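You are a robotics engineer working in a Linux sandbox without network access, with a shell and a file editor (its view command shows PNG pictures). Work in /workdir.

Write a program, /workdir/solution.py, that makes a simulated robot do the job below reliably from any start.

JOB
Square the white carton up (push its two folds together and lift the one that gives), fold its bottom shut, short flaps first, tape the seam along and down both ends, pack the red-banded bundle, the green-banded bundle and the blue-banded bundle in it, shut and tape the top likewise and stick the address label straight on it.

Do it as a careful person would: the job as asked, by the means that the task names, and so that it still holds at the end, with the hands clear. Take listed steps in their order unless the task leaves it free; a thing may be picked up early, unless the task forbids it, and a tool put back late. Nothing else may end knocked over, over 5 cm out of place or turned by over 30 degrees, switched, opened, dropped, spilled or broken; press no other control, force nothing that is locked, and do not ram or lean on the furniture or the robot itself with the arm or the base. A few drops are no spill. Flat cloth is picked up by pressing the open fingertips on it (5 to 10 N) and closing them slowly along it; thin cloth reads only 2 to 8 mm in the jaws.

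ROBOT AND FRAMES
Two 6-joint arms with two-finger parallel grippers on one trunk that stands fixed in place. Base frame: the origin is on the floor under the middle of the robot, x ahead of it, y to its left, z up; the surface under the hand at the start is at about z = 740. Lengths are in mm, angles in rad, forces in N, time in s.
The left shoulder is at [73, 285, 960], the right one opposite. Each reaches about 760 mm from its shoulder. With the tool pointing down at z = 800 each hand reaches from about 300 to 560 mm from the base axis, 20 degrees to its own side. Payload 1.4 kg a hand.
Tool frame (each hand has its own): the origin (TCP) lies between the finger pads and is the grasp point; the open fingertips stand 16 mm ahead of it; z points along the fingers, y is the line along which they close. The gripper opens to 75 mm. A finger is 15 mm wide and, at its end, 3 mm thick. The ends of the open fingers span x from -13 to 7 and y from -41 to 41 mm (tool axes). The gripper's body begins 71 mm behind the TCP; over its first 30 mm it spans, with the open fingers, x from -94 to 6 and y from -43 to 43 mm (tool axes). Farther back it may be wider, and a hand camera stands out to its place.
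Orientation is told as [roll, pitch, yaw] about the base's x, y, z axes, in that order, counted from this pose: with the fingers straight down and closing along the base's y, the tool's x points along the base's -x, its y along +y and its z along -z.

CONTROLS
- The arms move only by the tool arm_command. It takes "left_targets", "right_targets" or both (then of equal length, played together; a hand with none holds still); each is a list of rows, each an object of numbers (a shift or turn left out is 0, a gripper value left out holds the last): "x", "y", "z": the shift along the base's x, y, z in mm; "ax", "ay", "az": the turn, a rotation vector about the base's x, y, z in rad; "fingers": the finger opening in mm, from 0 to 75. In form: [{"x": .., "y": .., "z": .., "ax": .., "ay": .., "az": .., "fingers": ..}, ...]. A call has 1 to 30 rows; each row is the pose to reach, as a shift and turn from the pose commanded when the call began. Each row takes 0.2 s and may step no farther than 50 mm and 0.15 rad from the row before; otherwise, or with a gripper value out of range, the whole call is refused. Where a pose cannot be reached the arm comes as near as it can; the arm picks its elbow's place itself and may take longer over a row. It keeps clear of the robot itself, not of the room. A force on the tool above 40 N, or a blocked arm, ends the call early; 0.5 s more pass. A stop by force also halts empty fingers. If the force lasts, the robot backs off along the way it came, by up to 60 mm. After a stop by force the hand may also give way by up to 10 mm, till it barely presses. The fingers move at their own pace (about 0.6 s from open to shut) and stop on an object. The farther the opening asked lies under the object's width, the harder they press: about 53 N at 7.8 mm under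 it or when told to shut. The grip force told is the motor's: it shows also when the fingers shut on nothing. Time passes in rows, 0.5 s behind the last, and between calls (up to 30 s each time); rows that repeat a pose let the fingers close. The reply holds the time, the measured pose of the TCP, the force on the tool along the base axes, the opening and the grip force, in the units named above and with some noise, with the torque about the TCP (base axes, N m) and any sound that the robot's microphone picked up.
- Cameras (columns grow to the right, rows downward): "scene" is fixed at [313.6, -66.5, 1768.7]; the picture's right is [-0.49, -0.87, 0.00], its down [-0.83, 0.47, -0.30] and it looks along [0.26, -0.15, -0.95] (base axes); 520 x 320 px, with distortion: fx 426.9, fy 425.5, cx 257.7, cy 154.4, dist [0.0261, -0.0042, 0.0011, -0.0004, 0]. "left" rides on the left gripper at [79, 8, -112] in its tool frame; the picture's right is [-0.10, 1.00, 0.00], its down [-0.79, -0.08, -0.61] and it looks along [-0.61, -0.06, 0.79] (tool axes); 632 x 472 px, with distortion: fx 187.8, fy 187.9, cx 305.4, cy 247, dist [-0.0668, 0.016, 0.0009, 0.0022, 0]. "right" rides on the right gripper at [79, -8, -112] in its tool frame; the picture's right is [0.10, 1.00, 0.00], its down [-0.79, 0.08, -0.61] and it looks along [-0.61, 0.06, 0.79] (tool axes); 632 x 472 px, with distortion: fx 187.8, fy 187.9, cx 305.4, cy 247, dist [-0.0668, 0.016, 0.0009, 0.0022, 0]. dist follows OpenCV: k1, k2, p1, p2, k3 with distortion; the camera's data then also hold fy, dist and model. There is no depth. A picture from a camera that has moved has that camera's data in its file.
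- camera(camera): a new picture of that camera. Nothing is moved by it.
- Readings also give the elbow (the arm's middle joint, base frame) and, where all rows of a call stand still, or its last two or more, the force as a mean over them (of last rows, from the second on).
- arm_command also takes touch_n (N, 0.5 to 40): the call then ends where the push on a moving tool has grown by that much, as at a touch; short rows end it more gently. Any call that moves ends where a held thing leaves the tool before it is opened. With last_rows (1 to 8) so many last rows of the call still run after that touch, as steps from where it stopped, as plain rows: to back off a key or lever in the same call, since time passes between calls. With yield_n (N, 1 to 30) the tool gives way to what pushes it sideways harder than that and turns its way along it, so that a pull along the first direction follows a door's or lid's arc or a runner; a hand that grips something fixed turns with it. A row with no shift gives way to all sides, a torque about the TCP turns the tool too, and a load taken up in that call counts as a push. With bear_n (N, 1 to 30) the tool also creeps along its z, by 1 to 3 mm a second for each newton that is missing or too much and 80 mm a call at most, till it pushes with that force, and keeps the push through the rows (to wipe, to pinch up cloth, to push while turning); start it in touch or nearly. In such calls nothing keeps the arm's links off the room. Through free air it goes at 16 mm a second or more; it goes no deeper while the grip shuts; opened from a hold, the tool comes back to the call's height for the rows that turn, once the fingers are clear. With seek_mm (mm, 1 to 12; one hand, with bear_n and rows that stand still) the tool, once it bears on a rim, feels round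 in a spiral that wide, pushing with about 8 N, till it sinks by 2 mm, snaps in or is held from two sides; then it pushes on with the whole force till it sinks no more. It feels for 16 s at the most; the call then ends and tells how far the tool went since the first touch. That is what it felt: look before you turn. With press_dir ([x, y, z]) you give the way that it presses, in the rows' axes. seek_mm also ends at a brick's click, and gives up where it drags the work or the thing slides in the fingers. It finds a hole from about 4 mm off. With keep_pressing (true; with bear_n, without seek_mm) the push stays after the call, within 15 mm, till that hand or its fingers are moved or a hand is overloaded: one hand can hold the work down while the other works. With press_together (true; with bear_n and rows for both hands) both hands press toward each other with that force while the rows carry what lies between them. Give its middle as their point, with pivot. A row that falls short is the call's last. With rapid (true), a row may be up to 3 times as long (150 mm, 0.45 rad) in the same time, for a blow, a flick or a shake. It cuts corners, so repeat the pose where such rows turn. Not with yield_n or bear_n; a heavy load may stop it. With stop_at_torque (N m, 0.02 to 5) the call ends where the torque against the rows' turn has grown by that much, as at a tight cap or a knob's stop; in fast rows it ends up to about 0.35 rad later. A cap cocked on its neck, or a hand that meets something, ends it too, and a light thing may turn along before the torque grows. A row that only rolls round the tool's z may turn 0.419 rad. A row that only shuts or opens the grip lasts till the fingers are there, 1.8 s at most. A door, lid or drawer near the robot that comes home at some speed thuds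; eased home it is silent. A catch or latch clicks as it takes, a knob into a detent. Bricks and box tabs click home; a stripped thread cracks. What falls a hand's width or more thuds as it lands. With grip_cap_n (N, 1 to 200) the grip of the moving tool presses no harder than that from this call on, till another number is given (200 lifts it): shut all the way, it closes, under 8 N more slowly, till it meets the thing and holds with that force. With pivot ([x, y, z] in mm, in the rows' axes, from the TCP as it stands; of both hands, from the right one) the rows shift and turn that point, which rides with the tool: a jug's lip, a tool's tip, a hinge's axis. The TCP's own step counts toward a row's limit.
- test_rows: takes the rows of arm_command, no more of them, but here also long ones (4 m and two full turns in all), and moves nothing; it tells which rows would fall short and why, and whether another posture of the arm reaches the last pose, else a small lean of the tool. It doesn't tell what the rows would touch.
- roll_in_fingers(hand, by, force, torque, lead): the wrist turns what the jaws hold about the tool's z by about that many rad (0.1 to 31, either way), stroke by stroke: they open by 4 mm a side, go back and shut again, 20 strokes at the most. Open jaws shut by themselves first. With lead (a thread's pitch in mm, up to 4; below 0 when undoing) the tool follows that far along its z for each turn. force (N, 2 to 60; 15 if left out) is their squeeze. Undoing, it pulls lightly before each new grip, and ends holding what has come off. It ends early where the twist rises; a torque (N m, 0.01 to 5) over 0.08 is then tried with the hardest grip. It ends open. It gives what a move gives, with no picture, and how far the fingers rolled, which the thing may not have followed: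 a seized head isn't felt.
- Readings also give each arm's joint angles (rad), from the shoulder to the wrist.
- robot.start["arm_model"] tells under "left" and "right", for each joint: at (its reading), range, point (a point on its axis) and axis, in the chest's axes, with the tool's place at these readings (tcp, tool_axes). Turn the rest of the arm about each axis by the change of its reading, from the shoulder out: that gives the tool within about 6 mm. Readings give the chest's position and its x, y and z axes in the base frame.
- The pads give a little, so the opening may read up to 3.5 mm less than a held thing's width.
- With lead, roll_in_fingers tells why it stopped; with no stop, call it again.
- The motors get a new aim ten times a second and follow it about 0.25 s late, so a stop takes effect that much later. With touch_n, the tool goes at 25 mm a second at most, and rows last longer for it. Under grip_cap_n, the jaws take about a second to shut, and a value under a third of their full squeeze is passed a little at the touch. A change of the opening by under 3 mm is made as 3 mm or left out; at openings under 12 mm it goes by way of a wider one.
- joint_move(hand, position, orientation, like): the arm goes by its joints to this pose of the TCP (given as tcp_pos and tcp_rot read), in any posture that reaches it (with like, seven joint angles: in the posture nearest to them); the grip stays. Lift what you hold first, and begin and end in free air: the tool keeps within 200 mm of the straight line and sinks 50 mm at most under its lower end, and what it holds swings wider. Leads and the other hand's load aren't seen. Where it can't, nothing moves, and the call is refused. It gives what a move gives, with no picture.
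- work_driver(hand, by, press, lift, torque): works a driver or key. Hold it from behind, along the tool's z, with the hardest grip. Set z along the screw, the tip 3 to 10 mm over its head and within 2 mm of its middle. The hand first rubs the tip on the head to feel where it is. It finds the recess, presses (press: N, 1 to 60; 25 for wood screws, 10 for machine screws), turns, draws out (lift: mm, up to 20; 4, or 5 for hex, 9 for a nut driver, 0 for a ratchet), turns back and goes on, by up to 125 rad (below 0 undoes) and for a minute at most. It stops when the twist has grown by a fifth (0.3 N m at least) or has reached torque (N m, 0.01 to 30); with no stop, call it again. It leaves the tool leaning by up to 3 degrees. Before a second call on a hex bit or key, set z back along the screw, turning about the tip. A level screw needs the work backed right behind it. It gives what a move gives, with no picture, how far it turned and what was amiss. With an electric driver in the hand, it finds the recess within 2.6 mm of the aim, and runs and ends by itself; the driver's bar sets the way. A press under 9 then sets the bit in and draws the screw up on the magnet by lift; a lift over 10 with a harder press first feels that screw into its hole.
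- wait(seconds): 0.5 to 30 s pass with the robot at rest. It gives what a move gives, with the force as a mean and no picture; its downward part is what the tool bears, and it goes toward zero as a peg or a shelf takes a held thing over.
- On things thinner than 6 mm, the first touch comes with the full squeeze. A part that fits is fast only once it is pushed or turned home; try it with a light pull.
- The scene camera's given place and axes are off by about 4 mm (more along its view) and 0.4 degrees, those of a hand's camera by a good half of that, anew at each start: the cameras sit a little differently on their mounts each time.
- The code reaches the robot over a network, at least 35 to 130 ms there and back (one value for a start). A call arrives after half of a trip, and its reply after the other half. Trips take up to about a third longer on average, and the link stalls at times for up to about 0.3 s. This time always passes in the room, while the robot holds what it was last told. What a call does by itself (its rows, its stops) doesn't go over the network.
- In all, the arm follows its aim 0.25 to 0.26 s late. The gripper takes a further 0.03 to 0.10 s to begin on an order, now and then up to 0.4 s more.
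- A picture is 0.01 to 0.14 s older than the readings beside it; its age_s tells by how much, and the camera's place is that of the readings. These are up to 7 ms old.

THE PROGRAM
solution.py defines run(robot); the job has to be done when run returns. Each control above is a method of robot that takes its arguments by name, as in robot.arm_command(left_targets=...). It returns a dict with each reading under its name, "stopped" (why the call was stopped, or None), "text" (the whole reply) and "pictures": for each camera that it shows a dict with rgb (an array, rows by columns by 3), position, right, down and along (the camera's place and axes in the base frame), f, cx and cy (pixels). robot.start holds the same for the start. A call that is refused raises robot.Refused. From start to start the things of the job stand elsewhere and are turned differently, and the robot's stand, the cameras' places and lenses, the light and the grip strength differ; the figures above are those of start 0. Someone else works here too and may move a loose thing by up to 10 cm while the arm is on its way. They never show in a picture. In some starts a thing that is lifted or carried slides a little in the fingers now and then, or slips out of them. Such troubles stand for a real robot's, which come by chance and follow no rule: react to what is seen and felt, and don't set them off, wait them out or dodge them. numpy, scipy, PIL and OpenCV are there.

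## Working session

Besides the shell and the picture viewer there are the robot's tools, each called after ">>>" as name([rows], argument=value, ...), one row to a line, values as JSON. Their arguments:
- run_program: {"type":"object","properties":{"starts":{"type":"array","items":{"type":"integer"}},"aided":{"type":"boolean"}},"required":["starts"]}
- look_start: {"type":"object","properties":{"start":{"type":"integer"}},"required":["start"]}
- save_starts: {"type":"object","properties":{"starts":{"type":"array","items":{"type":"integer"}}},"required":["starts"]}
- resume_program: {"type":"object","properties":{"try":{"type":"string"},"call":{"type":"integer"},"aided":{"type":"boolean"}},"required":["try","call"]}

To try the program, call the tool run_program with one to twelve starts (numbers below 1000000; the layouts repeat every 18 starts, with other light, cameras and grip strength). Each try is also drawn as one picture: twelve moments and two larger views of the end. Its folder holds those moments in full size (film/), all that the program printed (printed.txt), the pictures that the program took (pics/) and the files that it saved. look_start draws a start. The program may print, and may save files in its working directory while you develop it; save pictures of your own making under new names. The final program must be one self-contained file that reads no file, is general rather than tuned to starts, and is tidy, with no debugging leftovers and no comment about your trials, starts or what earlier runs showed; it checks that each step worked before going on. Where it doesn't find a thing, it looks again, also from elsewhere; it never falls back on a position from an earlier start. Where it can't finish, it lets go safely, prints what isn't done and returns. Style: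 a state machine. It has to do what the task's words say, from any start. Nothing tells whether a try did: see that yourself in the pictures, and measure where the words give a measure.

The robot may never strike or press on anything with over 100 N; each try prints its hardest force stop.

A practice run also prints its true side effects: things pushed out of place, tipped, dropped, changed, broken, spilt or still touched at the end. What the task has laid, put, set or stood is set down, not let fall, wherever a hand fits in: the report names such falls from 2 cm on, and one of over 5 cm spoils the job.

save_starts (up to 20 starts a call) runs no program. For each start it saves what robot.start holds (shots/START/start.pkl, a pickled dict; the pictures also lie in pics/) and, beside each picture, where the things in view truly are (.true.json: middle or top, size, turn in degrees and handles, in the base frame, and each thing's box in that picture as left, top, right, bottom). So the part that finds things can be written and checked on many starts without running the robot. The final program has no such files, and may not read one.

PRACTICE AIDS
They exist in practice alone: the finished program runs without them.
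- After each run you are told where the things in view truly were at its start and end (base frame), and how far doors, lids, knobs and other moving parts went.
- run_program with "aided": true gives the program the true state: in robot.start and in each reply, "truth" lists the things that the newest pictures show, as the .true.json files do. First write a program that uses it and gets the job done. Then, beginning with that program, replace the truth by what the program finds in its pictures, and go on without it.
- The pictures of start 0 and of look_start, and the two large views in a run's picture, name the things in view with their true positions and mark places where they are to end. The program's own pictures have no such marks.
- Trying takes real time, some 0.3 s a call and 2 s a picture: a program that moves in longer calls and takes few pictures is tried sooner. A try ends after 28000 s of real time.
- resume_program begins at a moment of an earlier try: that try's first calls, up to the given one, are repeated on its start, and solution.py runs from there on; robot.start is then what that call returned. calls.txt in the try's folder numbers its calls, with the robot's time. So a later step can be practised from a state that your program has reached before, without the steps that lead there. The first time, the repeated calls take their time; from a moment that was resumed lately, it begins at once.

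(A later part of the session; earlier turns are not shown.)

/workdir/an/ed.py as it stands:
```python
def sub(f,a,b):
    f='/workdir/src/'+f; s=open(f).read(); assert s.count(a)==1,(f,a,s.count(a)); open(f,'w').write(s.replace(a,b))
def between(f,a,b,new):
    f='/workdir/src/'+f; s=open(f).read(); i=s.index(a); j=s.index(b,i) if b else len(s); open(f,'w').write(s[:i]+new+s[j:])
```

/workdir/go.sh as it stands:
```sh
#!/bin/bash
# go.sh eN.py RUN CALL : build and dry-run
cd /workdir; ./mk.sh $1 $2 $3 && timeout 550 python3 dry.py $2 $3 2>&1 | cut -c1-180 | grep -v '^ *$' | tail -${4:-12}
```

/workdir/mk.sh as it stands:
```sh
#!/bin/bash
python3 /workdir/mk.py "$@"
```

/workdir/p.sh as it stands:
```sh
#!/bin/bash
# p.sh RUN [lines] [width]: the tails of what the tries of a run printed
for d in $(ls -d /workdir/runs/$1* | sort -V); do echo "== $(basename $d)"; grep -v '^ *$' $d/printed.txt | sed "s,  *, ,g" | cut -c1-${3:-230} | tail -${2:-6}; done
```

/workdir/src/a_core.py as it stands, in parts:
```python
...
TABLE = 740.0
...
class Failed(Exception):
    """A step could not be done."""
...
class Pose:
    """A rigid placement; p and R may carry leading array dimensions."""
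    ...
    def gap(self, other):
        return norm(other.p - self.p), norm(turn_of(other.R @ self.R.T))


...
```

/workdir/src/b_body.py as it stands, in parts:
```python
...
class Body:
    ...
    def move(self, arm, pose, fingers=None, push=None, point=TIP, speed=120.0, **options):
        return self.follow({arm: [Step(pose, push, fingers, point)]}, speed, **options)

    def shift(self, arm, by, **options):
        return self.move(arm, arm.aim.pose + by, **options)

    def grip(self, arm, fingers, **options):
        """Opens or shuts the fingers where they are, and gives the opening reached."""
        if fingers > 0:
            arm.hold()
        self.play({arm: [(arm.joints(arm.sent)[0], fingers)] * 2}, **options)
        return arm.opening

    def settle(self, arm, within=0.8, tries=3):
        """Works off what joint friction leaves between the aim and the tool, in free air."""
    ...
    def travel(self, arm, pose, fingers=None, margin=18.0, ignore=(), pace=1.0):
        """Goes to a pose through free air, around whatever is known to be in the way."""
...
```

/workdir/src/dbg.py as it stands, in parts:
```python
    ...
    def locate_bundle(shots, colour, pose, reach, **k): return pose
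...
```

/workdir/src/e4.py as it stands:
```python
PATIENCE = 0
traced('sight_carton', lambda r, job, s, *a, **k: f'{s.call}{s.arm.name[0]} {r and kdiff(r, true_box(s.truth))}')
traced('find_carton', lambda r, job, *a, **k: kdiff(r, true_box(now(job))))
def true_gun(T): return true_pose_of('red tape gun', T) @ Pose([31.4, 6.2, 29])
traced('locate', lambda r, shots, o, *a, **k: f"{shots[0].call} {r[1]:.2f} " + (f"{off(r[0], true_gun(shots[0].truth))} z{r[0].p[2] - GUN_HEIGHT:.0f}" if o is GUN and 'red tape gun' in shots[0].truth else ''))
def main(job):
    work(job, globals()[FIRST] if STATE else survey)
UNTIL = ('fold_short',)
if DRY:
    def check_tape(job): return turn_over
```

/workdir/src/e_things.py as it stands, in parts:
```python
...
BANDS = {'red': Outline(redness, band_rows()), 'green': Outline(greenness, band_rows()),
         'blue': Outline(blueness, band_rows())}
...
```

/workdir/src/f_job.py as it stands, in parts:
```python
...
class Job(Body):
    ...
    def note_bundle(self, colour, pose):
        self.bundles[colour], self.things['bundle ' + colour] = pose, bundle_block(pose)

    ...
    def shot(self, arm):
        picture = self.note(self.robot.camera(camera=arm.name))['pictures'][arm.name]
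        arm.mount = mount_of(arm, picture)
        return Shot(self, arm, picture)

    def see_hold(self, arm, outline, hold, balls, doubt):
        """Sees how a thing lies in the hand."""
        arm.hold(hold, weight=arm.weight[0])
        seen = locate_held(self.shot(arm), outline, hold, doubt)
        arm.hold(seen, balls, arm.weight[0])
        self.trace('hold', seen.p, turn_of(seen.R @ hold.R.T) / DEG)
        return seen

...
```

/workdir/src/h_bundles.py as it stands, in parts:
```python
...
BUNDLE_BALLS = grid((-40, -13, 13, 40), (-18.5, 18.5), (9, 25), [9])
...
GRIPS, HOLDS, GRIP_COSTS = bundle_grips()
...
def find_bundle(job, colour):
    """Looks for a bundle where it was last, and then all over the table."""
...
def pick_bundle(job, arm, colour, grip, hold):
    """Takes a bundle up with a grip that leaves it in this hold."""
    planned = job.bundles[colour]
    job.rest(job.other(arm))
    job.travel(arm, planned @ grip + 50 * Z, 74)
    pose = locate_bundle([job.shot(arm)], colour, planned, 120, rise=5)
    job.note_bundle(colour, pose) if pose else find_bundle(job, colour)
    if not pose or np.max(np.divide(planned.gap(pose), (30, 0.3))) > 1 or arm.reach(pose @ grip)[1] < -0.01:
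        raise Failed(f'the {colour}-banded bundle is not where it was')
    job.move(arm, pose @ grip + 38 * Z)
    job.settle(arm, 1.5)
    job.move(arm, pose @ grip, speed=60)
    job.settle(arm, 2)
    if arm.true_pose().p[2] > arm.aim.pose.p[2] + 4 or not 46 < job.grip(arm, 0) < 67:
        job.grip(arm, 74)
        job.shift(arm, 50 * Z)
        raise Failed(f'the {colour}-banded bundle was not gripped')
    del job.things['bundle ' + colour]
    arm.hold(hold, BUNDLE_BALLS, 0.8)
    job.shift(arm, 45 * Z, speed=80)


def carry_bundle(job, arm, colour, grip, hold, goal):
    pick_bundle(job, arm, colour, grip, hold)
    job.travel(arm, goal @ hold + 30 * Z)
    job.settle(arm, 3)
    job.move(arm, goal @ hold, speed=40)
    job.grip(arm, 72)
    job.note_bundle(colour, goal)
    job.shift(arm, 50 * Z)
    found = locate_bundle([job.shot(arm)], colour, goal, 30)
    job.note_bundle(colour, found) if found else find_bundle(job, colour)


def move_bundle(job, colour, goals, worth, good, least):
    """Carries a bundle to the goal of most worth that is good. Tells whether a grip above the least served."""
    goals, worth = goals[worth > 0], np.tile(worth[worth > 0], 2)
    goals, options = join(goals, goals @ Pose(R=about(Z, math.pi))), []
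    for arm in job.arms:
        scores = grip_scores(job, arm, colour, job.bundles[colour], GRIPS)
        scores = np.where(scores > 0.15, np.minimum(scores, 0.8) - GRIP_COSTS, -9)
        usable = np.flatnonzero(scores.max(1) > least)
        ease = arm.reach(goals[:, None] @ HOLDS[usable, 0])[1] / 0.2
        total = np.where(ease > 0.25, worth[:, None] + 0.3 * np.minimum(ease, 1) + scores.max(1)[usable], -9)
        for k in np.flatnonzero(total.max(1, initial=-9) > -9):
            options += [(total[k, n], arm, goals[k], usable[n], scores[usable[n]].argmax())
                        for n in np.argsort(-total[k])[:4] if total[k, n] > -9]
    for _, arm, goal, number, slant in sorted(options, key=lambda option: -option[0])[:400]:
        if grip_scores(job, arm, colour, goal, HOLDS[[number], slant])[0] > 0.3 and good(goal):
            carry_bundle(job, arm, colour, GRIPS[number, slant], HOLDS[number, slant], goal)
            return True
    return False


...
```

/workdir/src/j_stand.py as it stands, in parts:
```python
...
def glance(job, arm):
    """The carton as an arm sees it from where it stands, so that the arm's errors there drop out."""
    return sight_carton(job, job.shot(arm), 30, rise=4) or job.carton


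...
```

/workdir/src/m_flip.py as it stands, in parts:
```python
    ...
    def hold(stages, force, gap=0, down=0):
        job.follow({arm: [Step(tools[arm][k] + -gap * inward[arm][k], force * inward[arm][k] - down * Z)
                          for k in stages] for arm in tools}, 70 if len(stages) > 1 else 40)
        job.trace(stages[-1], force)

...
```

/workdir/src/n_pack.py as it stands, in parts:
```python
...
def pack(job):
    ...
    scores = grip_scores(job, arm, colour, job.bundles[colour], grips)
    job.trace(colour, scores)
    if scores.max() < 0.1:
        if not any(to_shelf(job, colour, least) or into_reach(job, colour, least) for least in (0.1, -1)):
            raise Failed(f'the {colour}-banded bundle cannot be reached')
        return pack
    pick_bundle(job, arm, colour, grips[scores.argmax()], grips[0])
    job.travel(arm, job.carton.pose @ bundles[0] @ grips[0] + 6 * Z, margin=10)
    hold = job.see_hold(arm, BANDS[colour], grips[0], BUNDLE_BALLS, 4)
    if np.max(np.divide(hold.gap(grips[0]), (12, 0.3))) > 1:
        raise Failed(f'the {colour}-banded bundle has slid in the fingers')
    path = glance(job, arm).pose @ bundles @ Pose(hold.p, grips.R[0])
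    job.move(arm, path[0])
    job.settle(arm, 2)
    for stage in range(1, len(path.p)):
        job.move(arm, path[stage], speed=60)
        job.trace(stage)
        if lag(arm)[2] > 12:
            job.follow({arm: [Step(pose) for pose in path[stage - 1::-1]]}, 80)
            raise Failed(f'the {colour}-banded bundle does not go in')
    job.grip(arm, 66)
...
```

```bash
cd /workdir && cat src/l_gun.py src/l_tape.py src/m_flip.py
```

```text
# ---------------------------------------------------------------- handling the tape gun

GUN_MIDDLE = Pose([-31.4, -6.2, 0])
GUN_BALLS = np.array([(*about(Z, k * 60 * DEG) @ (26 * X), 30) for k in range(6)]
                     + [(110, -62, z, 13) for z in (-16, 0, 16)] + [(70, -35, z, 18) for z in (-12, 12)]
                     + [(x, -24, 0, 16) for x in range(-70, -181, -22)])
WORKING_GRIPS = grid((-80, -88), (-6, -3, 0, 4), (0, -10, 10), [0])
OTHER_GRIPS = grid((-80, -92, -105, -120, -140, -165), span(40, 10), (0, -10, 10, -20, 20, -30, 30), (0, 180))


def gun_grip(x=-86, tilt=0, roll=0, spin=0):
    """A grip of the gun's handle from its upper side; without spin, the camera is toward the hub."""
    R = about(X, roll * DEG) @ about(Y, -tilt * DEG) @ axes(-Z, x=X) @ about(Z, spin * DEG)
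    return Pose([x, -24, 0], R) @ Pose(4 * Z)


def gun_scores(job, poses, grips):
    """Scores grips of the gun where it lies, and the way down to them."""
    options = dict(opening=50, load=NO_LOAD, touching=True, ignore=('arm', 'gun'))
    return np.minimum(*(job.rate(job.right, poses @ grips + height * Z, **options) for height in (0, 50)))


def grip_worth(job, rows):
    """Scores rows of gun_grip's arguments for taking the gun up; the nearer to square and to the hub, the better."""
    grips, balls = stack([gun_grip(*row) for row in rows]), hand_balls(50)
    centres = grips.at(balls[:, :3])
    room = (np.maximum(norm(centres[..., :2]) - 56, centres[..., 2] - 28) - balls[:, 3]).min(-1)    # to the roll
    score = np.minimum(np.minimum(gun_scores(job, job.gun, grips), room / 6), 0.8)
    return np.where(score > 0.1, score - np.abs(rows - [-84, -2, 0, 0]) @ [1 / 250, 1 / 200, 1 / 60, 0], -9)


def gun_places(job):
    """Free places for the gun round its home, and how far each is from it; 1 is out of place."""
    changes = grid(span(132, 12), span(132, 12), np.arange(-24, 85, 6))
    places = slid(job.gun_home @ GUN_MIDDLE, changes) @ GUN_MIDDLE.inverse()
    cost = np.maximum(norm(changes[:, :2]) / 50, np.abs(changes[:, 2]) / 30) + norm(changes) / 1000
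    points, home = places.at(GUN_BALLS[:, :3]), job.gun_home.at(GUN_BALLS[:, :3])
    beyond = job.table.local(points)[..., 0].max(-1) - job.table.local(home)[:, 0].max()
    room = job.table_room(points[:, :11], ('gun',))
    free = (room > min(25, room[cost.argmin()] - 3)) & (beyond < 25)
    return places[free], cost[free]


def find_gun(job):
    """Looks for the gun where it was last, and then all over the table. Its home moves with it."""
    last = job.gun
    shot = job.look_from(job.right, last.at(GUN.points[::4]), (220, 330), 0.75)
    pose, part = locate([shot], GUN, last, 125, 45, 12)
    if part < 0.45:
        pose, part = locate(overview(job), GUN, flat_pose(250, -500, 0, GUN_HEIGHT), (320, 300), 180, 14)
    if part < 0.4:
        raise Failed('the tape gun is lost')
    job.note_gun(pose)
    if not job.gun_home or last.gap(pose)[0] > 25:
        job.gun_home = pose @ last.inverse() @ (job.gun_home or last)


def check_hold(job):
    job.gun_hold = job.see_hold(job.right, GUN, job.gun_hold, GUN_BALLS, 0.3)


def pick_gun(job, x, tilt, roll, spin):
    arm, planned, grip = job.right, job.gun, gun_grip(x, tilt, roll, spin)
    job.travel(arm, planned @ grip + 55 * Z, 50)
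    pose, part = locate([job.shot(arm)], GUN, planned, 30, 10, 6, rise=5)
    if part < 0.35 or arm.reach(pose @ grip)[1] < -0.02:
        raise Failed('the tape gun is not where it was')
    job.move(arm, pose @ grip + 35 * Z)
    job.settle(arm, 1.5)
    job.move(arm, pose @ grip, speed=60)
    job.settle(arm, 2)
    if arm.true_pose().p[2] > arm.aim.pose.p[2] + 5 or not 17 < job.grip(arm, 0) < 29:
        job.grip(arm, 50)
        job.shift(arm, 55 * Z)
        raise Failed('the tape gun was not gripped')
    job.forget('gun')
    job.gun_hold = gun_grip(x, tilt, 0, spin)
    arm.hold(job.gun_hold, GUN_BALLS, 4)
    job.shift(arm, 25 * Z, speed=50)
    check_hold(job)


def lay_gun(job, goal):
    """Lays the gun down till the table bears it, and lets go."""
    arm = job.right
    job.travel(arm, goal @ job.gun_hold + 25 * Z, margin=12, pace=0.7)
    check_hold(job)
    pose = goal @ job.gun_hold
    job.move(arm, pose + 15 * Z)
    job.settle(arm, 3, 2)
    job.move(arm, pose, speed=40)
    job.move(arm, pose, push=-4.5 * Z, speed=40)
    job.grip(arm, 50)
    job.note_gun(goal)
    job.gun_hold = None
    job.move(arm, pose + 55 * Z, speed=80)


def nearest_place(job, places, cost, hold):
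    """The place of least cost at which the gun can be laid down with a hold, and that cost."""
    among = np.flatnonzero(job.right.reach(places @ hold)[1] > 0.04)
    among = among[np.argsort(cost[among])[:150]]
    score = gun_scores(job, places[among], hold)
    total = np.where(score > 0.25, cost[among] + 0.3 * np.maximum(0.8 - score, 0), 9)
    return (places[among[total.argmin()]], total.min()) if len(among) else (None, 9)


def move_gun(job, places, cost):
    """Takes the gun with any grip that serves, and lays it at the best of some places."""
    worth, options = grip_worth(job, OTHER_GRIPS), []
    for number in np.argsort(-worth)[:40]:
        if worth[number] > -9:
            goal, price = nearest_place(job, places, cost, gun_grip(*OTHER_GRIPS[number] * [1, 1, 0, 1]))
            options.append((price - worth[number], goal, OTHER_GRIPS[number]))
    price, goal, row = min(options, key=lambda option: option[0], default=(9, None, None))
    job.trace('move gun', round(price, 2), row)
    if price > 5:
        raise Failed('the hand does not get at the tape gun')
    pick_gun(job, *row)
    lay_gun(job, goal)


def take_gun(job):
    """Takes the gun for taping; first it is turned, if the wrist does not reach round to that grip."""
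    find_gun(job)
    worth = grip_worth(job, WORKING_GRIPS)
    if worth.max() > 0.1:
        pick_gun(job, *WORKING_GRIPS[worth.argmax()])
        return tape
    places, cost = gun_places(job)
    among = np.flatnonzero(job.right.reach(places @ gun_grip(tilt=-2))[1] > 0.16)
    among = among[np.argsort(cost[among])[:300]]
    among = among[gun_scores(job, places[among], gun_grip(tilt=-2)) > 0.8]
    move_gun(job, places[among], cost[among])
    return take_gun


def put_gun_down(job):
    goal, price = nearest_place(job, *gun_places(job), job.gun_hold)
    if price > 5:
        raise Failed('there is no place for the tape gun')
    lay_gun(job, goal)
    return check_tape


def return_gun(job):
    """Sees to it that the gun lies as it was found."""
    find_gun(job)
    shift, angle = (job.gun @ GUN_MIDDLE).gap(job.gun_home @ GUN_MIDDLE)
    if shift < 38 and angle < 24 * DEG:
        return take_label
    move_gun(job, *gun_places(job))
    return return_gun


# ---------------------------------------------------------------- taping

ROLLER, ROLLER_RADIUS = np.array([108.0, -59, 0]), 12.5
TAPE_TRACK = [(140, -45, 85), (131, 22, 85), (25, 15, 82), (-104, 15, 18), (-133, 20, 10), (-126, -21, -10),
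              (-126, -63, 0), (-126, -63, 45), (-160, -63, 40)]     # the roller's x and z, and the handle's rise


def gun_pose(x, z, rise):
    """The gun in the lid's frame, its handle leading to the left."""
    return placed([x, 0, z], about(Y, rise * DEG) @ about(X, math.pi / 2), ROLLER)


def held_balls(grip, balls):
    return np.column_stack([grip.local(balls[:, :3]), balls[:, 3]])


def taping_scores(job, poses):
    """Scores an array of poses of the standing carton for the gun's getting round it."""
    grip = gun_grip(tilt=-3)
    track = stack([Carton(Pose()).lid @ gun_pose(*mark) @ grip for mark in TAPE_TRACK])
    score = job.rate(job.right, poses[:, None] @ track, opening=22, load=held_balls(grip, GUN_BALLS),
                     ignore=('arm', 'carton')).min(1)
    foot = poses.at(grid((-113, 0, 113), (-78, 0, 78), [0])) * [1, 1, 0] + (TABLE + 30) * Z
    crossing = (poses.p[:, 1] + 235) / 100      # farther to the right, the forearms meet as the left end is taped
    return np.min([score, job.table_room(foot, ('carton',), 45) / 25, crossing], 0)


def work_scores(job, poses):
    """Scores an array of poses of the standing carton for being packed, shut and taped there."""
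    carton = Carton(Pose())
    tasks = [(job.left, [long_step(carton, side, angle, roll, 0).pose + 20 * Z * (angle == 0)
                         for side in LONG for angle, roll in ((0, 12), (90, 0))], 75),
             (job.right, [bridge_step(carton, 85, 0).pose, bridge_step(carton, 0, 0).pose,
                          latch_step(carton, 4, 0).pose], 0)]
    if poses.p[0, 2] < ON_FLAPS - 30:
        tasks.append((job.right, [packing_path(colour)[k] @ PACK_GRIPS[colour][0] for colour in BANDS for k in (0, -1)], 60))
    scores = [job.rate(arm, poses[:, None] @ stack(keys), opening=opening, load=NO_LOAD, ignore=('arm', 'carton')).min(1)
              for arm, keys, opening in tasks]
    return np.min(scores + [taping_scores(job, poses)], 0)


def work_place(job, height):
    """The best pose for the standing carton, with room for its being set down a little off."""
    xs, ys, yaws = range(380, 521, 14), range(-224, -83, 12), range(-104, -71, 4)
    poses = slid(Pose(height * Z), grid(xs, ys, yaws))
    score = np.clip(work_scores(job, poses), -0.5, 1).reshape(len(xs), len(ys), -1)
    return poses[(uniform_filter(score, 3, mode='constant') + 0.3 * score).argmax()]


def swing(job):
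    """Swings the shut carton about its left end, where the left hand holds it, if the gun would not get round it."""
    arm, carton, angles = job.right, job.carton, span(24, 2)
    pivot = Pose(carton.pose.at(-95 * X))
    swings = pivot @ Pose(R=about(Z, angles * DEG)) @ pivot.inverse()
    scores = np.minimum(taping_scores(job, swings @ carton.pose), 0.9)
    best = (uniform_filter(scores, 3) - np.abs(angles) / 200).argmax()
    job.trace('swing', np.round(scores[::2], 1), angles[best])
    if scores[angles == 0] > min(0.5, scores[best] - 0.15):
        return take_gun
    wall = carton.wall('front' if angles[best] > 0 else 'back')
    out = wall.R[:, 2]
    poses = join(*(placed(wall.at([0, up, BOARD + 10]) + 90 * carton.pose.R[:, 0], TURNS, TIP) for up in (0, 28)))
    gaps = hand_room(carton, poses, 0)
    poses = (poses + -gaps[:, None] * out)[gaps > -6]
    ways = join(poses[None] + 20 * out, swings[[best], None] @ poses)
    score = job.rate(arm, ways, opening=0, touching=True, ignore=('carton',)).min(0) - 0.2 * poses.R[:, :, 2] @ out
    pose = poses[score.argmax()]
    job.trace(score.max(), pose.R[:, 2])
    job.travel(arm, pose + 20 * out, 0)
    job.move(arm, pose, speed=60)
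    job.move(arm, swings[best] @ pose, push=-2 * out, speed=40)
    job.settle(arm, 4, 2)
    job.trace('swung')
    job.move(arm, swings[best] @ pose + 30 * out)
    job.note_carton(carton.at(swings[best] @ carton.pose))
    find_carton(job)
    return swing


def steadying_step(job, carton, steps):
    """The left fingertips press stiffly on the lid, near the seam and clear of some steps of the right arm."""
    (left, right), turns = job.arms, TURNS[TURNS[:, 2, 2] < -0.4]
    push = -13 * Z - 3.5 * carton.pose.R[:, 0]
    poses = join(*(placed(carton.lid.at(spot), turns, TIP) for spot in grid((-15, -45, -75), span(50, 25), [BOARD])))
    poses = poses[left.reach(poses + 45 * Z)[1] > 0.03]
    poses = poses[job.rate(left, poses, opening=0, touching=True, ignore=('arm',)) > 0.4]
    q, others = left.reach(poses)[0], right.reach(stack([step.pose for step in steps]))[0]
    strain, sent = left.torques(q, push, TIP) / STIFFNESS, [*others, *(job.command(right, step) for step in steps)]
    room = np.minimum(job.clearance(left, q, 0, ignore=('carton',), other_q=others, touching=True),
                      apart(left.balls(q + strain, 0), right.balls(sent, load=NO_LOAD)) + 4)
    give, aside = norm(left.tool(q + strain).p - poses.p), np.abs(carton.lid.local(poses.at(TIP))[:, 1])
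    best = (np.minimum(room, 12) - np.maximum(give / 10, give / 2 - 44) - aside / 12).argmax()
    job.trace('steady', room.max(), room[best], give[best], carton.lid.local(poses[best].at(TIP)), poses[best].R[:, 2] @ carton.pose.R)
    return Step(poses[best], push)


def tape(job):
    """Rolls the gun up the right end, along the seam and down the left end, and tips it to cut the tape."""
    left, right = job.arms
    carton, felt = job.carton, np.zeros(3)
    along, wall, top = carton.pose.R[:, 0], HALF[0] + BOARD + ROLLER_RADIUS, BOARD + ROLLER_RADIUS

    def step(x, z, rise, sideways=0, down=0):
        """The roller's place and the handle's rise, with the pushes along the carton and down."""
        pose = carton.lid @ (gun_pose(x, z, rise) + felt) @ job.gun_hold
        return Step(pose, sideways * along - down * Z, point=job.gun_hold.local(ROLLER))

    def roll(*marks):
        job.follow({right: [step(*mark) for mark in marks]}, 45)
        job.trace(marks[-1])
        return np.clip(lag(right) @ carton.pose.R, -12, 12)

    def postures(*marks):
        return right.reach(stack([step(*mark).pose for mark in marks]))[0]

    job.travel(right, step(165, -30, 85).pose, pace=0.7)
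    check_hold(job)
    roll((140, -45, 85))
    job.settle(right)
    job.move(left, left.aim.pose, push=2 * along - 12 * Z, point=PADDLE)
    felt[0] = roll((wall, -45, 85, -3), (wall, -45, 85, -7), (wall, -45, 85, -7))[0]
    roll((wall, -13, 85, -6.5, -1))
    job.move(left, left.aim.pose, push=-12 * Z, point=PADDLE)
    roll((127, -13, 85), (131, 22, 85, 0, -1), (104, 22, 82))
    felt[2] = roll((104, top, 82), (104, top, 82, 0, 3))[2]
    felt[2] += roll((104, top, 82, 0, 7))[2] / 2
    roll((65, top, 82, -1, 7), (25, top, 82, -1, 7))

    job.follow({left: [Step(left.aim.pose), Step(left.aim.pose + (70 * Z - 40 * along))]}, 80)
    job.make_way(left, postures((25, top, 82), (-20, top, 60), (-65, top, 38), *TAPE_TRACK[3:]))
    roll((-20, top, 60, -1, 7), (-65, top, 38, -1, 7), (-104, top, 18, -1, 7))
    roll((-106, 18, 18), (-133, 20, 10), (-133, -21, -10))
    job.settle(right)

    steady = steadying_step(job, carton, [step(-wall, -21, -10, 7.5), step(-wall, -63, 0, 7.5)])
    job.travel(left, steady.pose + 25 * Z, 0, margin=10)
    job.settle(left, 1.5)
    job.follow({left: [Step(steady.pose), Step(steady.pose, -4 * Z), Step(steady.pose, -11 * Z)]}, 60)
    felt[0] += roll((-wall, -21, -10, 3))[0]
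    job.follow({left: [steady]}, 60)
    roll((-wall, -21, -10, 7.5))
    roll((-wall, -63, 0, 7.5, 1))
    roll((-wall, -63, 0))
    job.follow({left: [Step(steady.pose), Step(steady.pose + 45 * Z)]}, 80)
    job.make_way(left, postures((-wall, -63, 0), (-wall, -63, 25), *TAPE_TRACK[-2:]))
    roll((-wall, -63, 52), (-160, -63, 45), (-190, -30, 35))
    return put_gun_down


def check_tape(job):
    """Sees that the lid stays shut by itself, and that the tape runs over it and down both ends."""
    job.rest(job.left)
    carton = find_carton(job, guesses=LID_GUESSES)
    if min(carton.angles[side, TOP] for side in LONG) < 80 * DEG:
        raise Failed('the tape does not keep the flaps shut')
    for arm, side in zip(job.arms[::-1], SHORT[::-1]):
        wall, across = carton.wall(side), span(42, 6)
        rows = [wall.at(grid(across, [up], [BOARD + 1])) for up in (15, 28)]
        rows += [carton.lid.at(grid([x * SIDES[side][0]], across, [BOARD + 1])) for x in (60, 90)]
        job.rest(job.other(arm))
        shot = job.look_from(arm, np.vstack(rows), (130, 230), 0.85, side=unit(wall.R[:, 2] + Z))
        colours = shot.colour_at(warmth, np.array(rows))
        brown = colours > middle(colours[:, [0, 1, -2, -1]]) + 0.25
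        job.trace(side, brown.sum(1), np.isnan(colours).sum(1))
        if ((brown | np.isnan(colours)).sum(1) < 4).any():
            raise Failed(f'the tape does not run down the {side} end')
    return return_gun if carton.taped else turn_over


def take_label(job):
    return None


# ---------------------------------------------------------------- turning the carton over

SPREAD = 40.0


def rolling_path(carton, goal, angle):
    """The carton's poses as it is lifted, rolled about its length by an angle, and set down at a goal."""
    corners, end = carton_corners(carton.at(Pose())), goal @ Pose(R=about(X, -angle))
    parts = np.r_[0, np.linspace(0, 1, round(abs(angle) / (15 * DEG)) + 1), 1]
    poses = stack([carton.pose.toward(end, part) @ Pose(R=about(X, part * angle)) for part in parts])
    lift = np.r_[0, np.full(len(parts) - 2, 20), 0]
    return poses + (TABLE + lift - poses.at(corners)[..., 2].min(-1))[:, None] * Z


def plan_roll(job, carton, goal, angle):
    """The score of a roll, the carton's path, and the poses of both tools along it.

    The spread left fingertips bear on the left wall and turn it; the right ones serve as a pivot.
    """
    path, own, ease = rolling_path(carton, goal, angle), carton.at(Pose()), dict(ignore=('arm', 'carton'))
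    height, leans, options = own.balls()[:, 2].mean(), span(30, 7.5) * DEG, []
    for roll in np.arange(0, 360, 15) * DEG:
        turns = about(Z, roll) @ READ_UPRIGHT @ about(Y, leans)
        grips = own.wall('left') @ placed([0, height, BOARD] + 9 * np.abs(np.sin(leans))[:, None] * Z, turns, TIP - 3 * X)
        scores = job.rate(job.left, path[:, None] @ grips, opening=SPREAD, **ease) - np.abs(leans) / 3
        if scores.max(1).min() > 0:
            chosen, score = job.sequence(scores, grips.R, 2.0)
            options.append((score, path @ grips[chosen]))
    if not options:
        return -9, path, None
    score, left = max(options, key=lambda option: option[0])
    along = path.R[len(path.p) // 2, :, 0]
    turns = TURNS[TURNS[:, :, 2] @ along < -0.75]
    right = placed((path @ own.wall('right')).at([0, height, BOARD + 2])[:, None], turns, TIP)
    scores = np.minimum(job.rate(job.right, right, opening=0, **ease),
                        hand_room(own, Pose(10 * X) @ path.inverse()[:, None] @ right, 0) / 8).min(0)
    best = (scores - 2 * np.maximum(0.87 + turns[:, :, 2] @ along, 0)).argmax()
    room = min((thing.distance(path.at(own.balls()[:, :3])).min() for name, thing in job.things.items()
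                if not name.startswith('carton')))
    return min(score, scores[best], room / 25), path, {job.left: left, job.right: right[:, best]}


def roll_carton(job, goal, angles):
    """Takes the carton between both hands, rolls it over about its length and sets it down near a goal."""
    plans = []
    for change in grid((0, -20, -40, -60, -85), (0, 25), [0]):
        if max((plan[0] for plan in plans), default=0) < 0.45:
            plans += [plan_roll(job, job.carton, slid(goal, change), angle) for angle in angles]
    score, path, tools = max(plans, key=lambda plan: plan[0])
    job.trace('roll', np.round([plan[0] for plan in plans], 2), goal.p, path.p[-1])
    if score < 0.05:
        raise Failed('the hands cannot turn the carton over here')
    inward = {arm: arm.side * path.R[:, :, 0] for arm in tools}
    fingers = {job.left: SPREAD, job.right: 0}
    for arm in (job.right, job.left):
        job.travel(arm, tools[arm][0] + -25 * inward[arm][0], fingers[arm])
        job.settle(arm, 2)

    def hold(stages, force, gap=0, down=0):
        job.follow({arm: [Step(tools[arm][k] + -gap * inward[arm][k], force * inward[arm][k] - down * Z)
                          for k in stages] for arm in tools}, 70 if len(stages) > 1 else 40)
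        job.trace(stages[-1], force)

    hold([0], 0, 2)
    hold([0], 3)
    for arm in tools:
        tools[arm] += np.clip(lag(arm) @ inward[arm][0], -10, 10) * inward[arm]
    hold([0], 6.5)
    apart, last = norm(job.left.true_pose().at(TIP) - job.right.true_pose().at(TIP)), len(path.p) - 1
    for stage in range(1, last, 2):
        hold([stage, min(stage + 1, last - 1)], 6.5)
        if norm(job.left.true_pose().at(TIP) - job.right.true_pose().at(TIP)) < apart - 25:
            raise Failed('the carton has slipped from between the hands')
    hold([last], 6.5, down=1)
    hold([last], 0)
    hold([last], 0, 35)
    job.note_carton(job.carton.at(path[last]).righted())


def turn_over(job):
    """Stands the carton on its taped bottom."""
    job.rest(job.left)
    roll_carton(job, work_place(job, ON_BOTTOM) @ Pose(R=about(X, math.pi)), (math.pi, -math.pi))
    return line_up
```

```bash
cd /workdir && cat an/i18.py; cat an/lib.py | head -80; cat mk.py
```

```text
exec(open('/workdir/an/lib.py').read())
exec(real())
def lin(w):
    def f(rgb):
        return unlettered((rgb@np.array(w,np.float32))/(cv2.GaussianBlur(rgb.mean(-1),(0,0),7)+15))
    return f
LIN={'red':lin((1,-1.35,0.35)),'green':lin((-1.5,1.5,0)),'blue':lin((-1,0,1))}
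data=[]
for d in sorted(glob.glob('/workdir/runs/*')):
    b=os.path.basename(d)
    if b<'080' or not os.path.exists(d+'/shots.pkl'): continue
    calls=[]
    for call,name,pic,fz,T in records(d+'/shots.pkl'):
        for c in BANDS:
            t=T.get(c+'-banded bundle')
            if t and t['tilt']<1 and norm(np.array(pic['position'])-t['centre'])<215 and min(abs(t['centre'][2]-757),abs(t['centre'][2]-873))<1: calls.append((call,c))
    if not calls: continue
    try: job,S=stored(b,[k for k,_ in calls])
    except Exception as e: continue
    for call,c in calls:
        job,(s,)=stored(b,[call]); t=s.truth[c+'-banded bundle']; P0=flat_pose(*t['centre'][:2],t['yaw']*DEG,t['centre'][2]-17)
        loc=s.camera().local(P0.p)
        if abs(loc[0]/loc[2])>0.5: continue
        P=locate_bundle([s],c,P0,25)
        if not P: continue
        row=[]
        for O in (BANDS[c],Outline(LIN[c],BANDS[c].rows)):
            x,doubt,part=fit([s],lambda x:O.at(slid(P,x[:3])+x[3]*Z),(8,8,6,15),(),(5,3,3,2)); row+=[x[3],part]
        data.append((b,call,s.arm.name[0],c,P0.p[2]>800,*row))
pickle.dump(data,open('/tmp/bz.pkl','wb'))
for c in BANDS:
    for shelf in (False,True):
        a=np.array([r[5:] for r in data if r[3]==c and r[4]==shelf])
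        if len(a): print(c,shelf,len(a),np.round(np.median(a,0),2),np.round(a.std(0),2))
import glob,pickle,json,os,sys
os.environ['DRY']='1'
def load():
    return ''.join(open(f).read() for f in sorted(glob.glob('/workdir/src/[a-w]_*.py'))+['/workdir/src/dbg.py'])
def truth(n):
    return {t['name']:t for f in glob.glob(f'/workdir/shots/{n}/pics/*.true.json') for t in json.load(open(f))['things']}
class Rb:
    def __init__(s,n=1): s.start=pickle.load(open(f'/workdir/shots/{n}/start.pkl','rb'))
def records(f):
    out=[]; f=open(f,'rb')
    while True:
        try: out.append(pickle.load(f))
        except EOFError: return out
def rundir(r): return sorted(glob.glob(f'/workdir/runs/{r}'+('' if '_' in r else '*')))[-1]
def stored(r, calls=None, last=True):
    """the job (as at the last picture loaded) and the shots of a run"""
    d=rundir(r); job=Job(Rb(1)); shots=[]
    recs=records(d+'/shots.pkl'); files=sorted((f for f in glob.glob(d+'/pics/*.png') if 'scene' not in f), key=lambda f:int(os.path.basename(f).split('_')[0]))[-len(recs):]
    for (call,name,pic,fz,T),f in zip(recs,files):
        if calls is not None and call not in calls: continue
        TRUTH.clear(); thaw(job,fz); pic['rgb']=cv2.imread(f)[...,::-1].copy()
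        s=Shot(job,getattr(job,name),pic); s.call=call; s.truth=T; shots.append(s)
    return job,shots
def draw(s, *outlines, gamma=0.8, blocks=()):
    im=(255*(s.rgb/255.)**gamma).astype(np.uint8)[...,::-1].copy(); im[s.blank]=im[s.blank]*0.6+(40,0,40); c=s.camera()
    for o,col in zip(outlines,((0,255,0),(0,0,255),(255,0,0),(0,255,255),(255,0,255),(255,255,0))*3):
        ok=o.faces(c.p)
        for t in blocks: ok&=~t.hides(c.p,o.points)
        for p in s.pixels(c.local(o.points[ok])):
            if np.abs(p).max()<2000: im[min(max(int(p[1]+.5),0),im.shape[0]-1),min(max(int(p[0]+.5),0),im.shape[1]-1)]=col; cv2.circle(im,(int(p[0]+.5),int(p[1]+.5)),1,col,-1)
    im=im[::-1,::-1].copy(); cv2.putText(im,str(getattr(s,'call',''))+s.arm.name[0],(30,40),0,0.7,(0,255,255),2); return im
def sheet(ims,n=3,scale=0.75,name='a'):
    ims=[cv2.resize(i,None,fx=scale,fy=scale,interpolation=cv2.INTER_AREA if scale<1 else cv2.INTER_CUBIC) for i in ims]
    while len(ims)%n: ims.append(ims[0]*0)
    cv2.imwrite(f'/workdir/v/{name}.png',np.vstack([np.hstack(ims[i:i+n]) for i in range(0,len(ims),n)]))
os.makedirs('/tmp/dry',exist_ok=True); os.chdir('/tmp/dry')
def real(): return load().replace("if DRY:\n    def locate_bundle","if 0:\n    def locate_bundle")
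def kdiff(K,T):
    d=K.pose.p-T.pose.p; return f"({d[0]:.0f} {d[1]:.0f} {d[2]:.0f} y{wrap(yaw_of(K.pose)-yaw_of(T.pose))/DEG:.1f} s{(K.skew-T.skew)/DEG:.1f} "+' '.join(f'{(K.angles[s,1]-T.angles[s,1])/DEG:.0f}' for s in SIDES)+')'
"""mk.py [eN.py|final] [RUN CALL]: builds solution.py, with the state of an earlier run at a call"""
import sys,glob,pickle,zlib,base64,py_compile,os
os.chdir('/workdir/src'); a=sys.argv[1:]
files=sorted(glob.glob('[a-w]_*.py'))
if a[0]!='final': files+=['dbg.py']+sorted(glob.glob('x_*.py'))+[a[0]]
s=''.join(open(f).read() for f in files)
if len(a)>1:
    d=sorted(glob.glob(f'/workdir/runs/{a[1]}'+('' if '_' in a[1] else '*')))[-1]; n=int(a[2]); best=None; s+=f'\nBASE = {n}\n'
    f=open(d+'/state.pkl','rb')
    while True:
        try: k,tag,v=pickle.load(f)
        except EOFError: break
        if k<=n and tag!='end': best=(k,tag,v)
    print('state of call',best[:2]); s+=f'FIRST = {best[1]!r}\n'; s+=f'STATE = {base64.b64encode(zlib.compress(best[2]))!r}\n'
open('../solution.py','w').write(s); py_compile.compile('../solution.py',doraise=True)
```

```bash
cd /workdir && cat > /tmp/e.py <<'EOF'
import sys; sys.path.insert(0,'/workdir/an')
from ed import *
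f='src/h_bundles.py'
sub(f,"""    pose = locate_bundle([job.shot(arm)], colour, planned, 120, rise=5)
""","""    pose = locate_bundle([job.shot(arm)], colour, planned, 120, rise=5 if planned.p[2] < TABLE + 20 else 1)
""")
between(f,"def carry_bundle","def move_bundle","""def lay_bundle(job, arm, colour, hold, goal):
    job.travel(arm, goal @ hold + 30 * Z)
    job.settle(arm, 3)
    job.move(arm, goal @ hold, speed=40)
    job.grip(arm, 72)
    job.note_bundle(colour, goal)
    job.shift(arm, 50 * Z)
    found = locate_bundle([job.shot(arm)], colour, goal, 30)
    job.note_bundle(colour, found) if found else find_bundle(job, colour)


""")
sub(f,"""            carry_bundle(job, arm, colour, GRIPS[number, slant], HOLDS[number, slant], goal)
""","""            pick_bundle(job, arm, colour, GRIPS[number, slant], HOLDS[number, slant])
            lay_bundle(job, arm, colour, HOLDS[number, slant], goal)
""")
f='src/n_pack.py'
sub(f,"""    hold = job.see_hold(arm, BANDS[colour], grips[0], BUNDLE_BALLS, 4)
    if np.max(np.divide(hold.gap(grips[0]), (12, 0.3))) > 1:
        raise Failed(f'the {colour}-banded bundle has slid in the fingers')
    path = glance(job, arm).pose @ bundles @ Pose(hold.p, grips.R[0])
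""","""    if job.see_hold(arm, BANDS[colour], grips[0], BUNDLE_BALLS, 0.3).gap(grips[0])[0] > 10:
        raise Failed(f'the {colour}-banded bundle has slid in the fingers')
    path = glance(job, arm).pose @ bundles @ grips[0]
""")
EOF
python3 /tmp/e.py; cat an/ed.py; ./go.sh e4.py 100 456
```

```text
def sub(f,a,b):
    f='/workdir/src/'+f; s=open(f).read(); assert s.count(a)==1,(f,a,s.count(a)); open(f,'w').write(s.replace(a,b))
def between(f,a,b,new):
    f='/workdir/src/'+f; s=open(f).read(); i=s.index(a); j=s.index(b,i) if b else len(s); open(f,'w').write(s[:i]+new+s[j:])
state of call (456, 'pack')
   sight_carton 499r (-1 1 -3 y0.3 s0 1 -0 1 2)
   [501] 1 | [ 453. -193.  793.] yaw -85  th 92 L0 R0 F1 B1 | l0,0,0 r0,0,0
   [502] 2 | [ 453. -193.  793.] yaw -85  th 92 L0 R0 F1 B1 | l0,0,0 r0,0,0
   [503] 3 | [ 453. -193.  793.] yaw -85  th 92 L0 R0 F1 B1 | l0,0,0 r0,0,0
   sight_carton 506r (-1 1 -3 y0.3 s0 1 -0 1 2)
   [506] in [ -0.    8.  -12.5] | [ 453. -193.  793.] yaw -85  th 92 L0 R0 F1 B1 | l0,0,0 r0,0,0
[506] -> line_up t=875 real=2
   sight_carton 508r (-1 1 -3 y0.3 s0 1 -0 1 2)
   sight_carton 510r (-1 1 -3 y0.3 s0 1 -0 1 2)
   find_carton (-1 1 -3 y0.3 s0 1 -0 1 2)
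[510] -> fold_short t=875 real=3
end 510Traceback (most recent call last):
  File "/tmp/e.py", line 4, in <module>
    sub(f,"""    pose = locate_bundle([job.shot(arm)], colour, planned, 120, rise=5)
    ~~~^^^^^^^^^^^^^^^^^^^^^^^^^^^^^^^^^^^^^^^^^^^^^^^^^^^^^^^^^^^^^^^^^^^^^^^^^^^^^
    ""","""    pose = locate_bundle([job.shot(arm)], colour, planned, 120, rise=5 if planned.p[2] < TABLE + 20 else 1)
    ^^^^^^^^^^^^^^^^^^^^^^^^^^^^^^^^^^^^^^^^^^^^^^^^^^^^^^^^^^^^^^^^^^^^^^^^^^^^^^^^^^^^^^^^^^^^^^^^^^^^^^^^^^^^^^^^^^
    """)
    ^^^^
  File "/workdir/an/ed.py", line 2, in sub
    f='/workdir/src/'+f; s=open(f).read(); assert s.count(a)==1,(f,a,s.count(a)); open(f,'w').write(s.replace(a,b))
                           ~~~~^^^
FileNotFoundError: [Errno 2] No such file or directory: '/workdir/src/src/h_bundles.py'
```

```bash
cd /workdir && sed -i "s,'src/,',g" /tmp/e.py && python3 /tmp/e.py && ./go.sh e4.py 100 456 3
```

```text
state of call (456, 'pack')
   find_carton (-1 1 -3 y0.3 s0 1 -0 1 2)
[510] -> fold_short t=875 real=4
end 510
```

>>> resume_program(try="100_start6", call=456, aided=true)

```text
start 6: the program ran to its end; ended at 1016 s after 88 calls; force stops 0; side effects: none; picture: runs/101_start6/film.png
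truly, at the start (base frame, mm): red-banded bundle middle [506.0, -210.0, 757.0], turned -76.0 degrees; white carton inside top [280.0, -216.0, 818.0], turned -135.0 degrees; green-banded bundle middle [407.0, -18.0, 757.0], turned 102.0 degrees; blue-banded bundle middle [508.0, 81.0, 757.0], turned -119.0 degrees; address label middle [590.0, -110.0, 815.0], turned -135.0 degrees; white carton front top flap middle [374.0, -310.0, 742.0], turned to 0.0 degrees (shut 90.0, open 0.0); white carton back top flap middle [268.0, -416.0, 751.0], turned to 0.0 degrees (shut 90.0, open 0.0); white carton left top flap middle [396.0, -283.0, 748.0], turned to 0.0 degrees (shut 90.0, open 0.0); white carton back wall middle [205.0, -354.0, 751.0], turned to 178.0 degrees (shut 90.0, open 0.0); white carton left wall middle [336.0, -223.0, 748.0], turned to 2.0 degrees (shut 90.0, open 0.0); carton leaflet middle [505.0, -547.0, 873.0], turned -135.0 degrees; white carton left bottom flap middle [276.0, -163.0, 748.0], turned to 0.0 degrees (shut 90.0, open 0.0); white carton front bottom flap middle [248.0, -185.0, 742.0], turned to 0.0 degrees (shut 90.0, open 0.0); white carton back bottom flap middle [142.0, -291.0, 751.0], turned to 0.0 degrees (shut 90.0, open 0.0); red tape gun middle [30.0, -548.0, 769.0], turned -35.0 degrees; label feeder middle [609.0, -128.0, 777.0], turned -135.0 degrees
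truly, at the end (base frame, mm): white carton middle [379.0, -209.0, 793.0], turned 96.0 degrees; red-banded bundle middle [464.0, -149.0, 764.0], turned -80.0 degrees; green-banded bundle middle [470.0, -256.0, 764.0], turned -85.0 degrees; blue-banded bundle middle [462.0, -205.0, 798.0], turned 97.0 degrees; address label middle [590.0, -110.0, 815.0], turned -135.0 degrees; white carton back top flap middle [532.0, -200.0, 881.0], turned to 1.2 degrees (shut 90.0, open 0.0); white carton left top flap middle [467.0, -316.0, 878.0], turned to 0.0 degrees (shut 90.0, open 0.0); white carton front top flap middle [380.0, -209.0, 882.0], turned to 1.3 degrees (shut 90.0, open 0.0); white carton right top flap middle [444.0, -92.0, 878.0], turned to -1.3 degrees (shut 90.0, open 0.0); white carton back wall middle [532.0, -200.0, 792.0], turned to 87.7 degrees (shut 90.0, open 0.0); white carton left wall middle [467.0, -316.0, 793.0], turned to 92.3 degrees (shut 90.0, open 0.0); white carton right wall middle [444.0, -93.0, 793.0], turned to 92.3 degrees (shut 90.0, open 0.0); label feeder middle [609.0, -128.0, 777.0], turned -135.0 degrees; white carton back bottom flap middle [494.0, -204.0, 742.0], turned to 89.8 degrees (shut 90.0, open 0.0); white carton left bottom flap middle [464.0, -277.0, 746.0], turned to 89.7 degrees (shut 90.0, open 0.0); white carton right bottom flap middle [446.0, -131.0, 746.0], turned to 89.7 degrees (shut 90.0, open 0.0)
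truly, parts that move: white carton front top flap turns from 90 (shut) to 0 (open) degrees: 0 at the start, -7.4 to 2.8 on the way, 1.3 at the end; white carton back top flap turns from 90 (shut) to 0 (open) degrees: 0 at the start, 0 to 1.4 on the way, 1.2 at the end; white carton left top flap turns from 90 (shut) to 0 (open) degrees: 0 at the start, 0 to 0 on the way, 0 at the end; white carton back wall turns from 90 (shut) to 0 (open) degrees: 178 at the start, 87.6 to 178 on the way, 87.7 at the end; white carton left wall turns from 90 (shut) to 0 (open) degrees: 2 at the start, 2 to 92.4 on the way, 92.3 at the end; white carton left bottom flap turns from 90 (shut) to 0 (open) degrees: 0 at the start, 0 to 89.9 on the way, 89.7 at the end; white carton front bottom flap turns from 90 (shut) to 0 (open) degrees: 0 at the start, 0 to 89.9 on the way, 89.8 at the end; white carton back bottom flap turns from 90 (shut) to 0 (open) degrees: 0 at the start, 0 to 90.2 on the way, 89.8 at the end
```

```bash
cd /workdir && ./p.sh 101 50 170; cat old/x/x_label.py; cat old/e/e60.py
```

```text
== 101_start6
 [456] red [-1.16 0.87] | [ 453. -193. 793.] yaw -85 th 92 L0 R0 F1 B1 | l0,0,0 r-1,-0,-4
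 locate 458 0.57 
 [468] hold [-37.25 -0.86 32.41] [ 0.04 1.66 -0.25] | [ 453. -193. 793.] yaw -85 th 92 L0 R0 F1 B1 | l0,0,0 r-4,-1,-3
 sight_carton 469r (-0 13 1 y-0.1 s0 1 -0 1 1)
 [473] 1 | [ 453. -193. 793.] yaw -85 th 92 L0 R0 F1 B1 | l0,0,0 r0,-1,4
 [474] 2 | [ 453. -193. 793.] yaw -85 th 92 L0 R0 F1 B1 | l-0,0,0 r1,-1,4
 [475] 3 | [ 444. -184. 793.] yaw -91 th 92 L-1 R0 F1 B1 | l-0,0,0 r1,4,10
 [476] 4 | [ 444. -183. 793.] yaw -91 th 92 L-1 R0 F1 B1 | l-0,0,0 r2,3,5
 sight_carton 479r (0 -1 -1 y0.2 s0 2 0 1 0)
 locate 479 1.00 
 [479] in [-52.5 13.54 -42.27] | [ 444. -182. 793.] yaw -91 th 92 L-1 R0 F1 B1 | l-0,0,0 r3,-1,-3
[479] -> pack t=0 real=156
 [479] green [ 0.97 -3.64] | [ 444. -182. 793.] yaw -91 th 92 L-1 R0 F1 B1 | l-0,0,0 r3,-1,-3
 locate 481 0.50 
 [488] hold [31. -0.6 22.88] [0.06 1.13 0.51] | [ 444. -183. 793.] yaw -91 th 92 L-1 R0 F1 B1 | l-0,0,0 r-2,-2,4
 sight_carton 489r (0 -1 -1 y0.1 s0 2 -0 1 0)
 [492] 1 | [ 444. -183. 793.] yaw -91 th 92 L-1 R0 F1 B1 | l-0,0,0 r1,2,2
 [493] 2 | [ 444. -183. 793.] yaw -91 th 92 L-1 R0 F1 B1 | l-0,0,0 r1,2,0
 [494] 3 | [ 444. -183. 793.] yaw -91 th 92 L-1 R0 F1 B1 | l-0,0,0 r2,0,0
 [495] 4 | [ 444. -183. 793.] yaw -91 th 92 L-1 R0 F1 B1 | l-0,0,0 r2,3,2
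 sight_carton 498r (0 2 -1 y0.3 s0 2 -0 1 -0)
 locate 498 1.00 
 [498] in [ 53.77 8.91 -50.1 ] | [ 443. -183. 793.] yaw -91 th 92 L-1 R0 F1 B1 | l-0,0,0 r2,3,-7
[498] -> pack t=0 real=203
 [498] blue [-0.18 0.43] | [ 443. -183. 793.] yaw -91 th 92 L-1 R0 F1 B1 | l-0,0,0 r2,3,-7
 locate 500 0.81 
 [508] hold [-13.08 -1.22 26.32] [-0.01 1.61 -0.08] | [ 444. -183. 793.] yaw -91 th 92 L-1 R0 F1 B1 | l-0,0,0 r-2,-1,-0
 sight_carton 509r (1 -1 -2 y0.1 s0 2 -0 1 -0)
 [512] 1 | [ 444. -183. 793.] yaw -91 th 92 L-1 R0 F1 B1 | l-0,0,0 r1,-2,-0
 [513] 2 | [ 444. -183. 793.] yaw -91 th 92 L-1 R0 F1 B1 | l-0,0,0 r2,-1,3
 [514] 3 | [ 444. -183. 793.] yaw -91 th 92 L-1 R0 F1 B1 | l-0,0,0 r0,1,3
 sight_carton 517r (1 1 -2 y0.3 s0 1 -0 0 0)
 locate 517 0.86 
 [517] in [ 1.23 5.34 -11.18] | [ 444. -183. 793.] yaw -91 th 92 L-1 R0 F1 B1 | l-0,0,0 r2,-1,-4
[517] -> line_up t=0 real=240
 sight_carton 519r (0 1 -3 y0.1 s0 1 0 1 1)
 sight_carton 522r (1 1 -3 y0.1 s0 0 0 1 1)
 find_carton (1 1 -3 y0.1 s0 0 0 1 1)
 sight_carton 525l (-2 1 -2 y0.1 s0 -1 1 2 1)
 [531] at the flap | [ 444. -183. 793.] yaw -91 th 92 L-1 R0 F1 B1 | l1,1,-1 r-2,-1,-1
 [533] lifted | [ 436. -179. 803.] yaw -90 [-0.02 -0.11 0.99] th 92 L-1 R0 F-4 B1 | l-0,2,-12 r-2,-1,-1
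 [535] carried | [ 452. -194. 807.] yaw -84 [-0.02 -0.17 0.98] th 92 L-1 R0 F-7 B1 | l-4,-1,-4 r-2,-0,-1
 [537] down | [ 455. -205. 793.] yaw -84 th 92 L-1 R0 F3 B1 | l2,-6,-0 r-2,-1,-1
 [539] let go | [ 455. -204. 793.] yaw -84 th 92 L-1 R0 F1 B1 | l8,5,3 r-2,-1,-1
[539] -> line_up t=1001 real=292
 sight_carton 542r (-1 -0 -3 y0.0 s-0 -0 -0 1 -1)
 sight_carton 544r (-0 0 -3 y0.1 s-0 0 -0 1 -1)
 find_carton (-1 -0 -3 y-0.2 s-0 -0 -0 1 -2)
[544] -> fold_short t=0 real=307
end 544
def true_label():
    t = TRUTH['address label']; return Pose(t['centre'], about(Z, t['yaw'] * DEG))
def label_truth(b, tag=''):
    for t in b.reply.get('truth') or []:
        if 'label' in t['name']: print(BASE + b.calls, tag, {k: v for k, v in t.items() if k not in ('box',)})
def label_grip(heading, pitch, up, spot=(24, -43)):
    """heading: 0 along the label from its free end, 90 from its side; up: the side of the tool's y that is on top"""
    d = about(Z, heading * DEG) @ Y * math.cos(pitch * DEG) - Z * math.sin(pitch * DEG); R = axes(d, y=up * Z)
    return Pose(np.array([*spot, 0]) - R @ [-3, 0, 8], R)
def run(robot):
    b = Body(robot); T = start1(b); L, R = b.left, b.right; A = true_label()
    b.things['address label'] = block(A, (-60, -17, -75), (60, 85, 3))
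    P = best(b, R, [A @ label_grip(h, 22, up) for h in range(50, 110, 5) for up in (1, -1)], opening=24); print(A.local(P.p), P.R.T @ A.R)
    b.travel(R, P @ Pose(-110 * Z) + 50 * Z, 30); b.settle(R); snap(b, R, 'a0'); label_truth(b)
    b.move(R, P @ Pose(-50 * Z), speed=60); b.settle(R); snap(b, R, 'a1'); brief(b, R, A)
    b.move(R, P, speed=40); b.settle(R); snap(b, R, 'a2'); brief(b, R, A); print(b.grip(R, 0)); snap(b, R, 'a3'); label_truth(b); b.things.pop('address label')
    for k in range(1, 6):
        b.move(R, P + A.R @ [0, -25 * k, 4 * k], speed=40); brief(b, R, A); snap(b, R, f'b{k}'); label_truth(b)
    snap(b, L, 'l0'); snap(b, 'scene', 's0')
    print(' ' * 2500)
```

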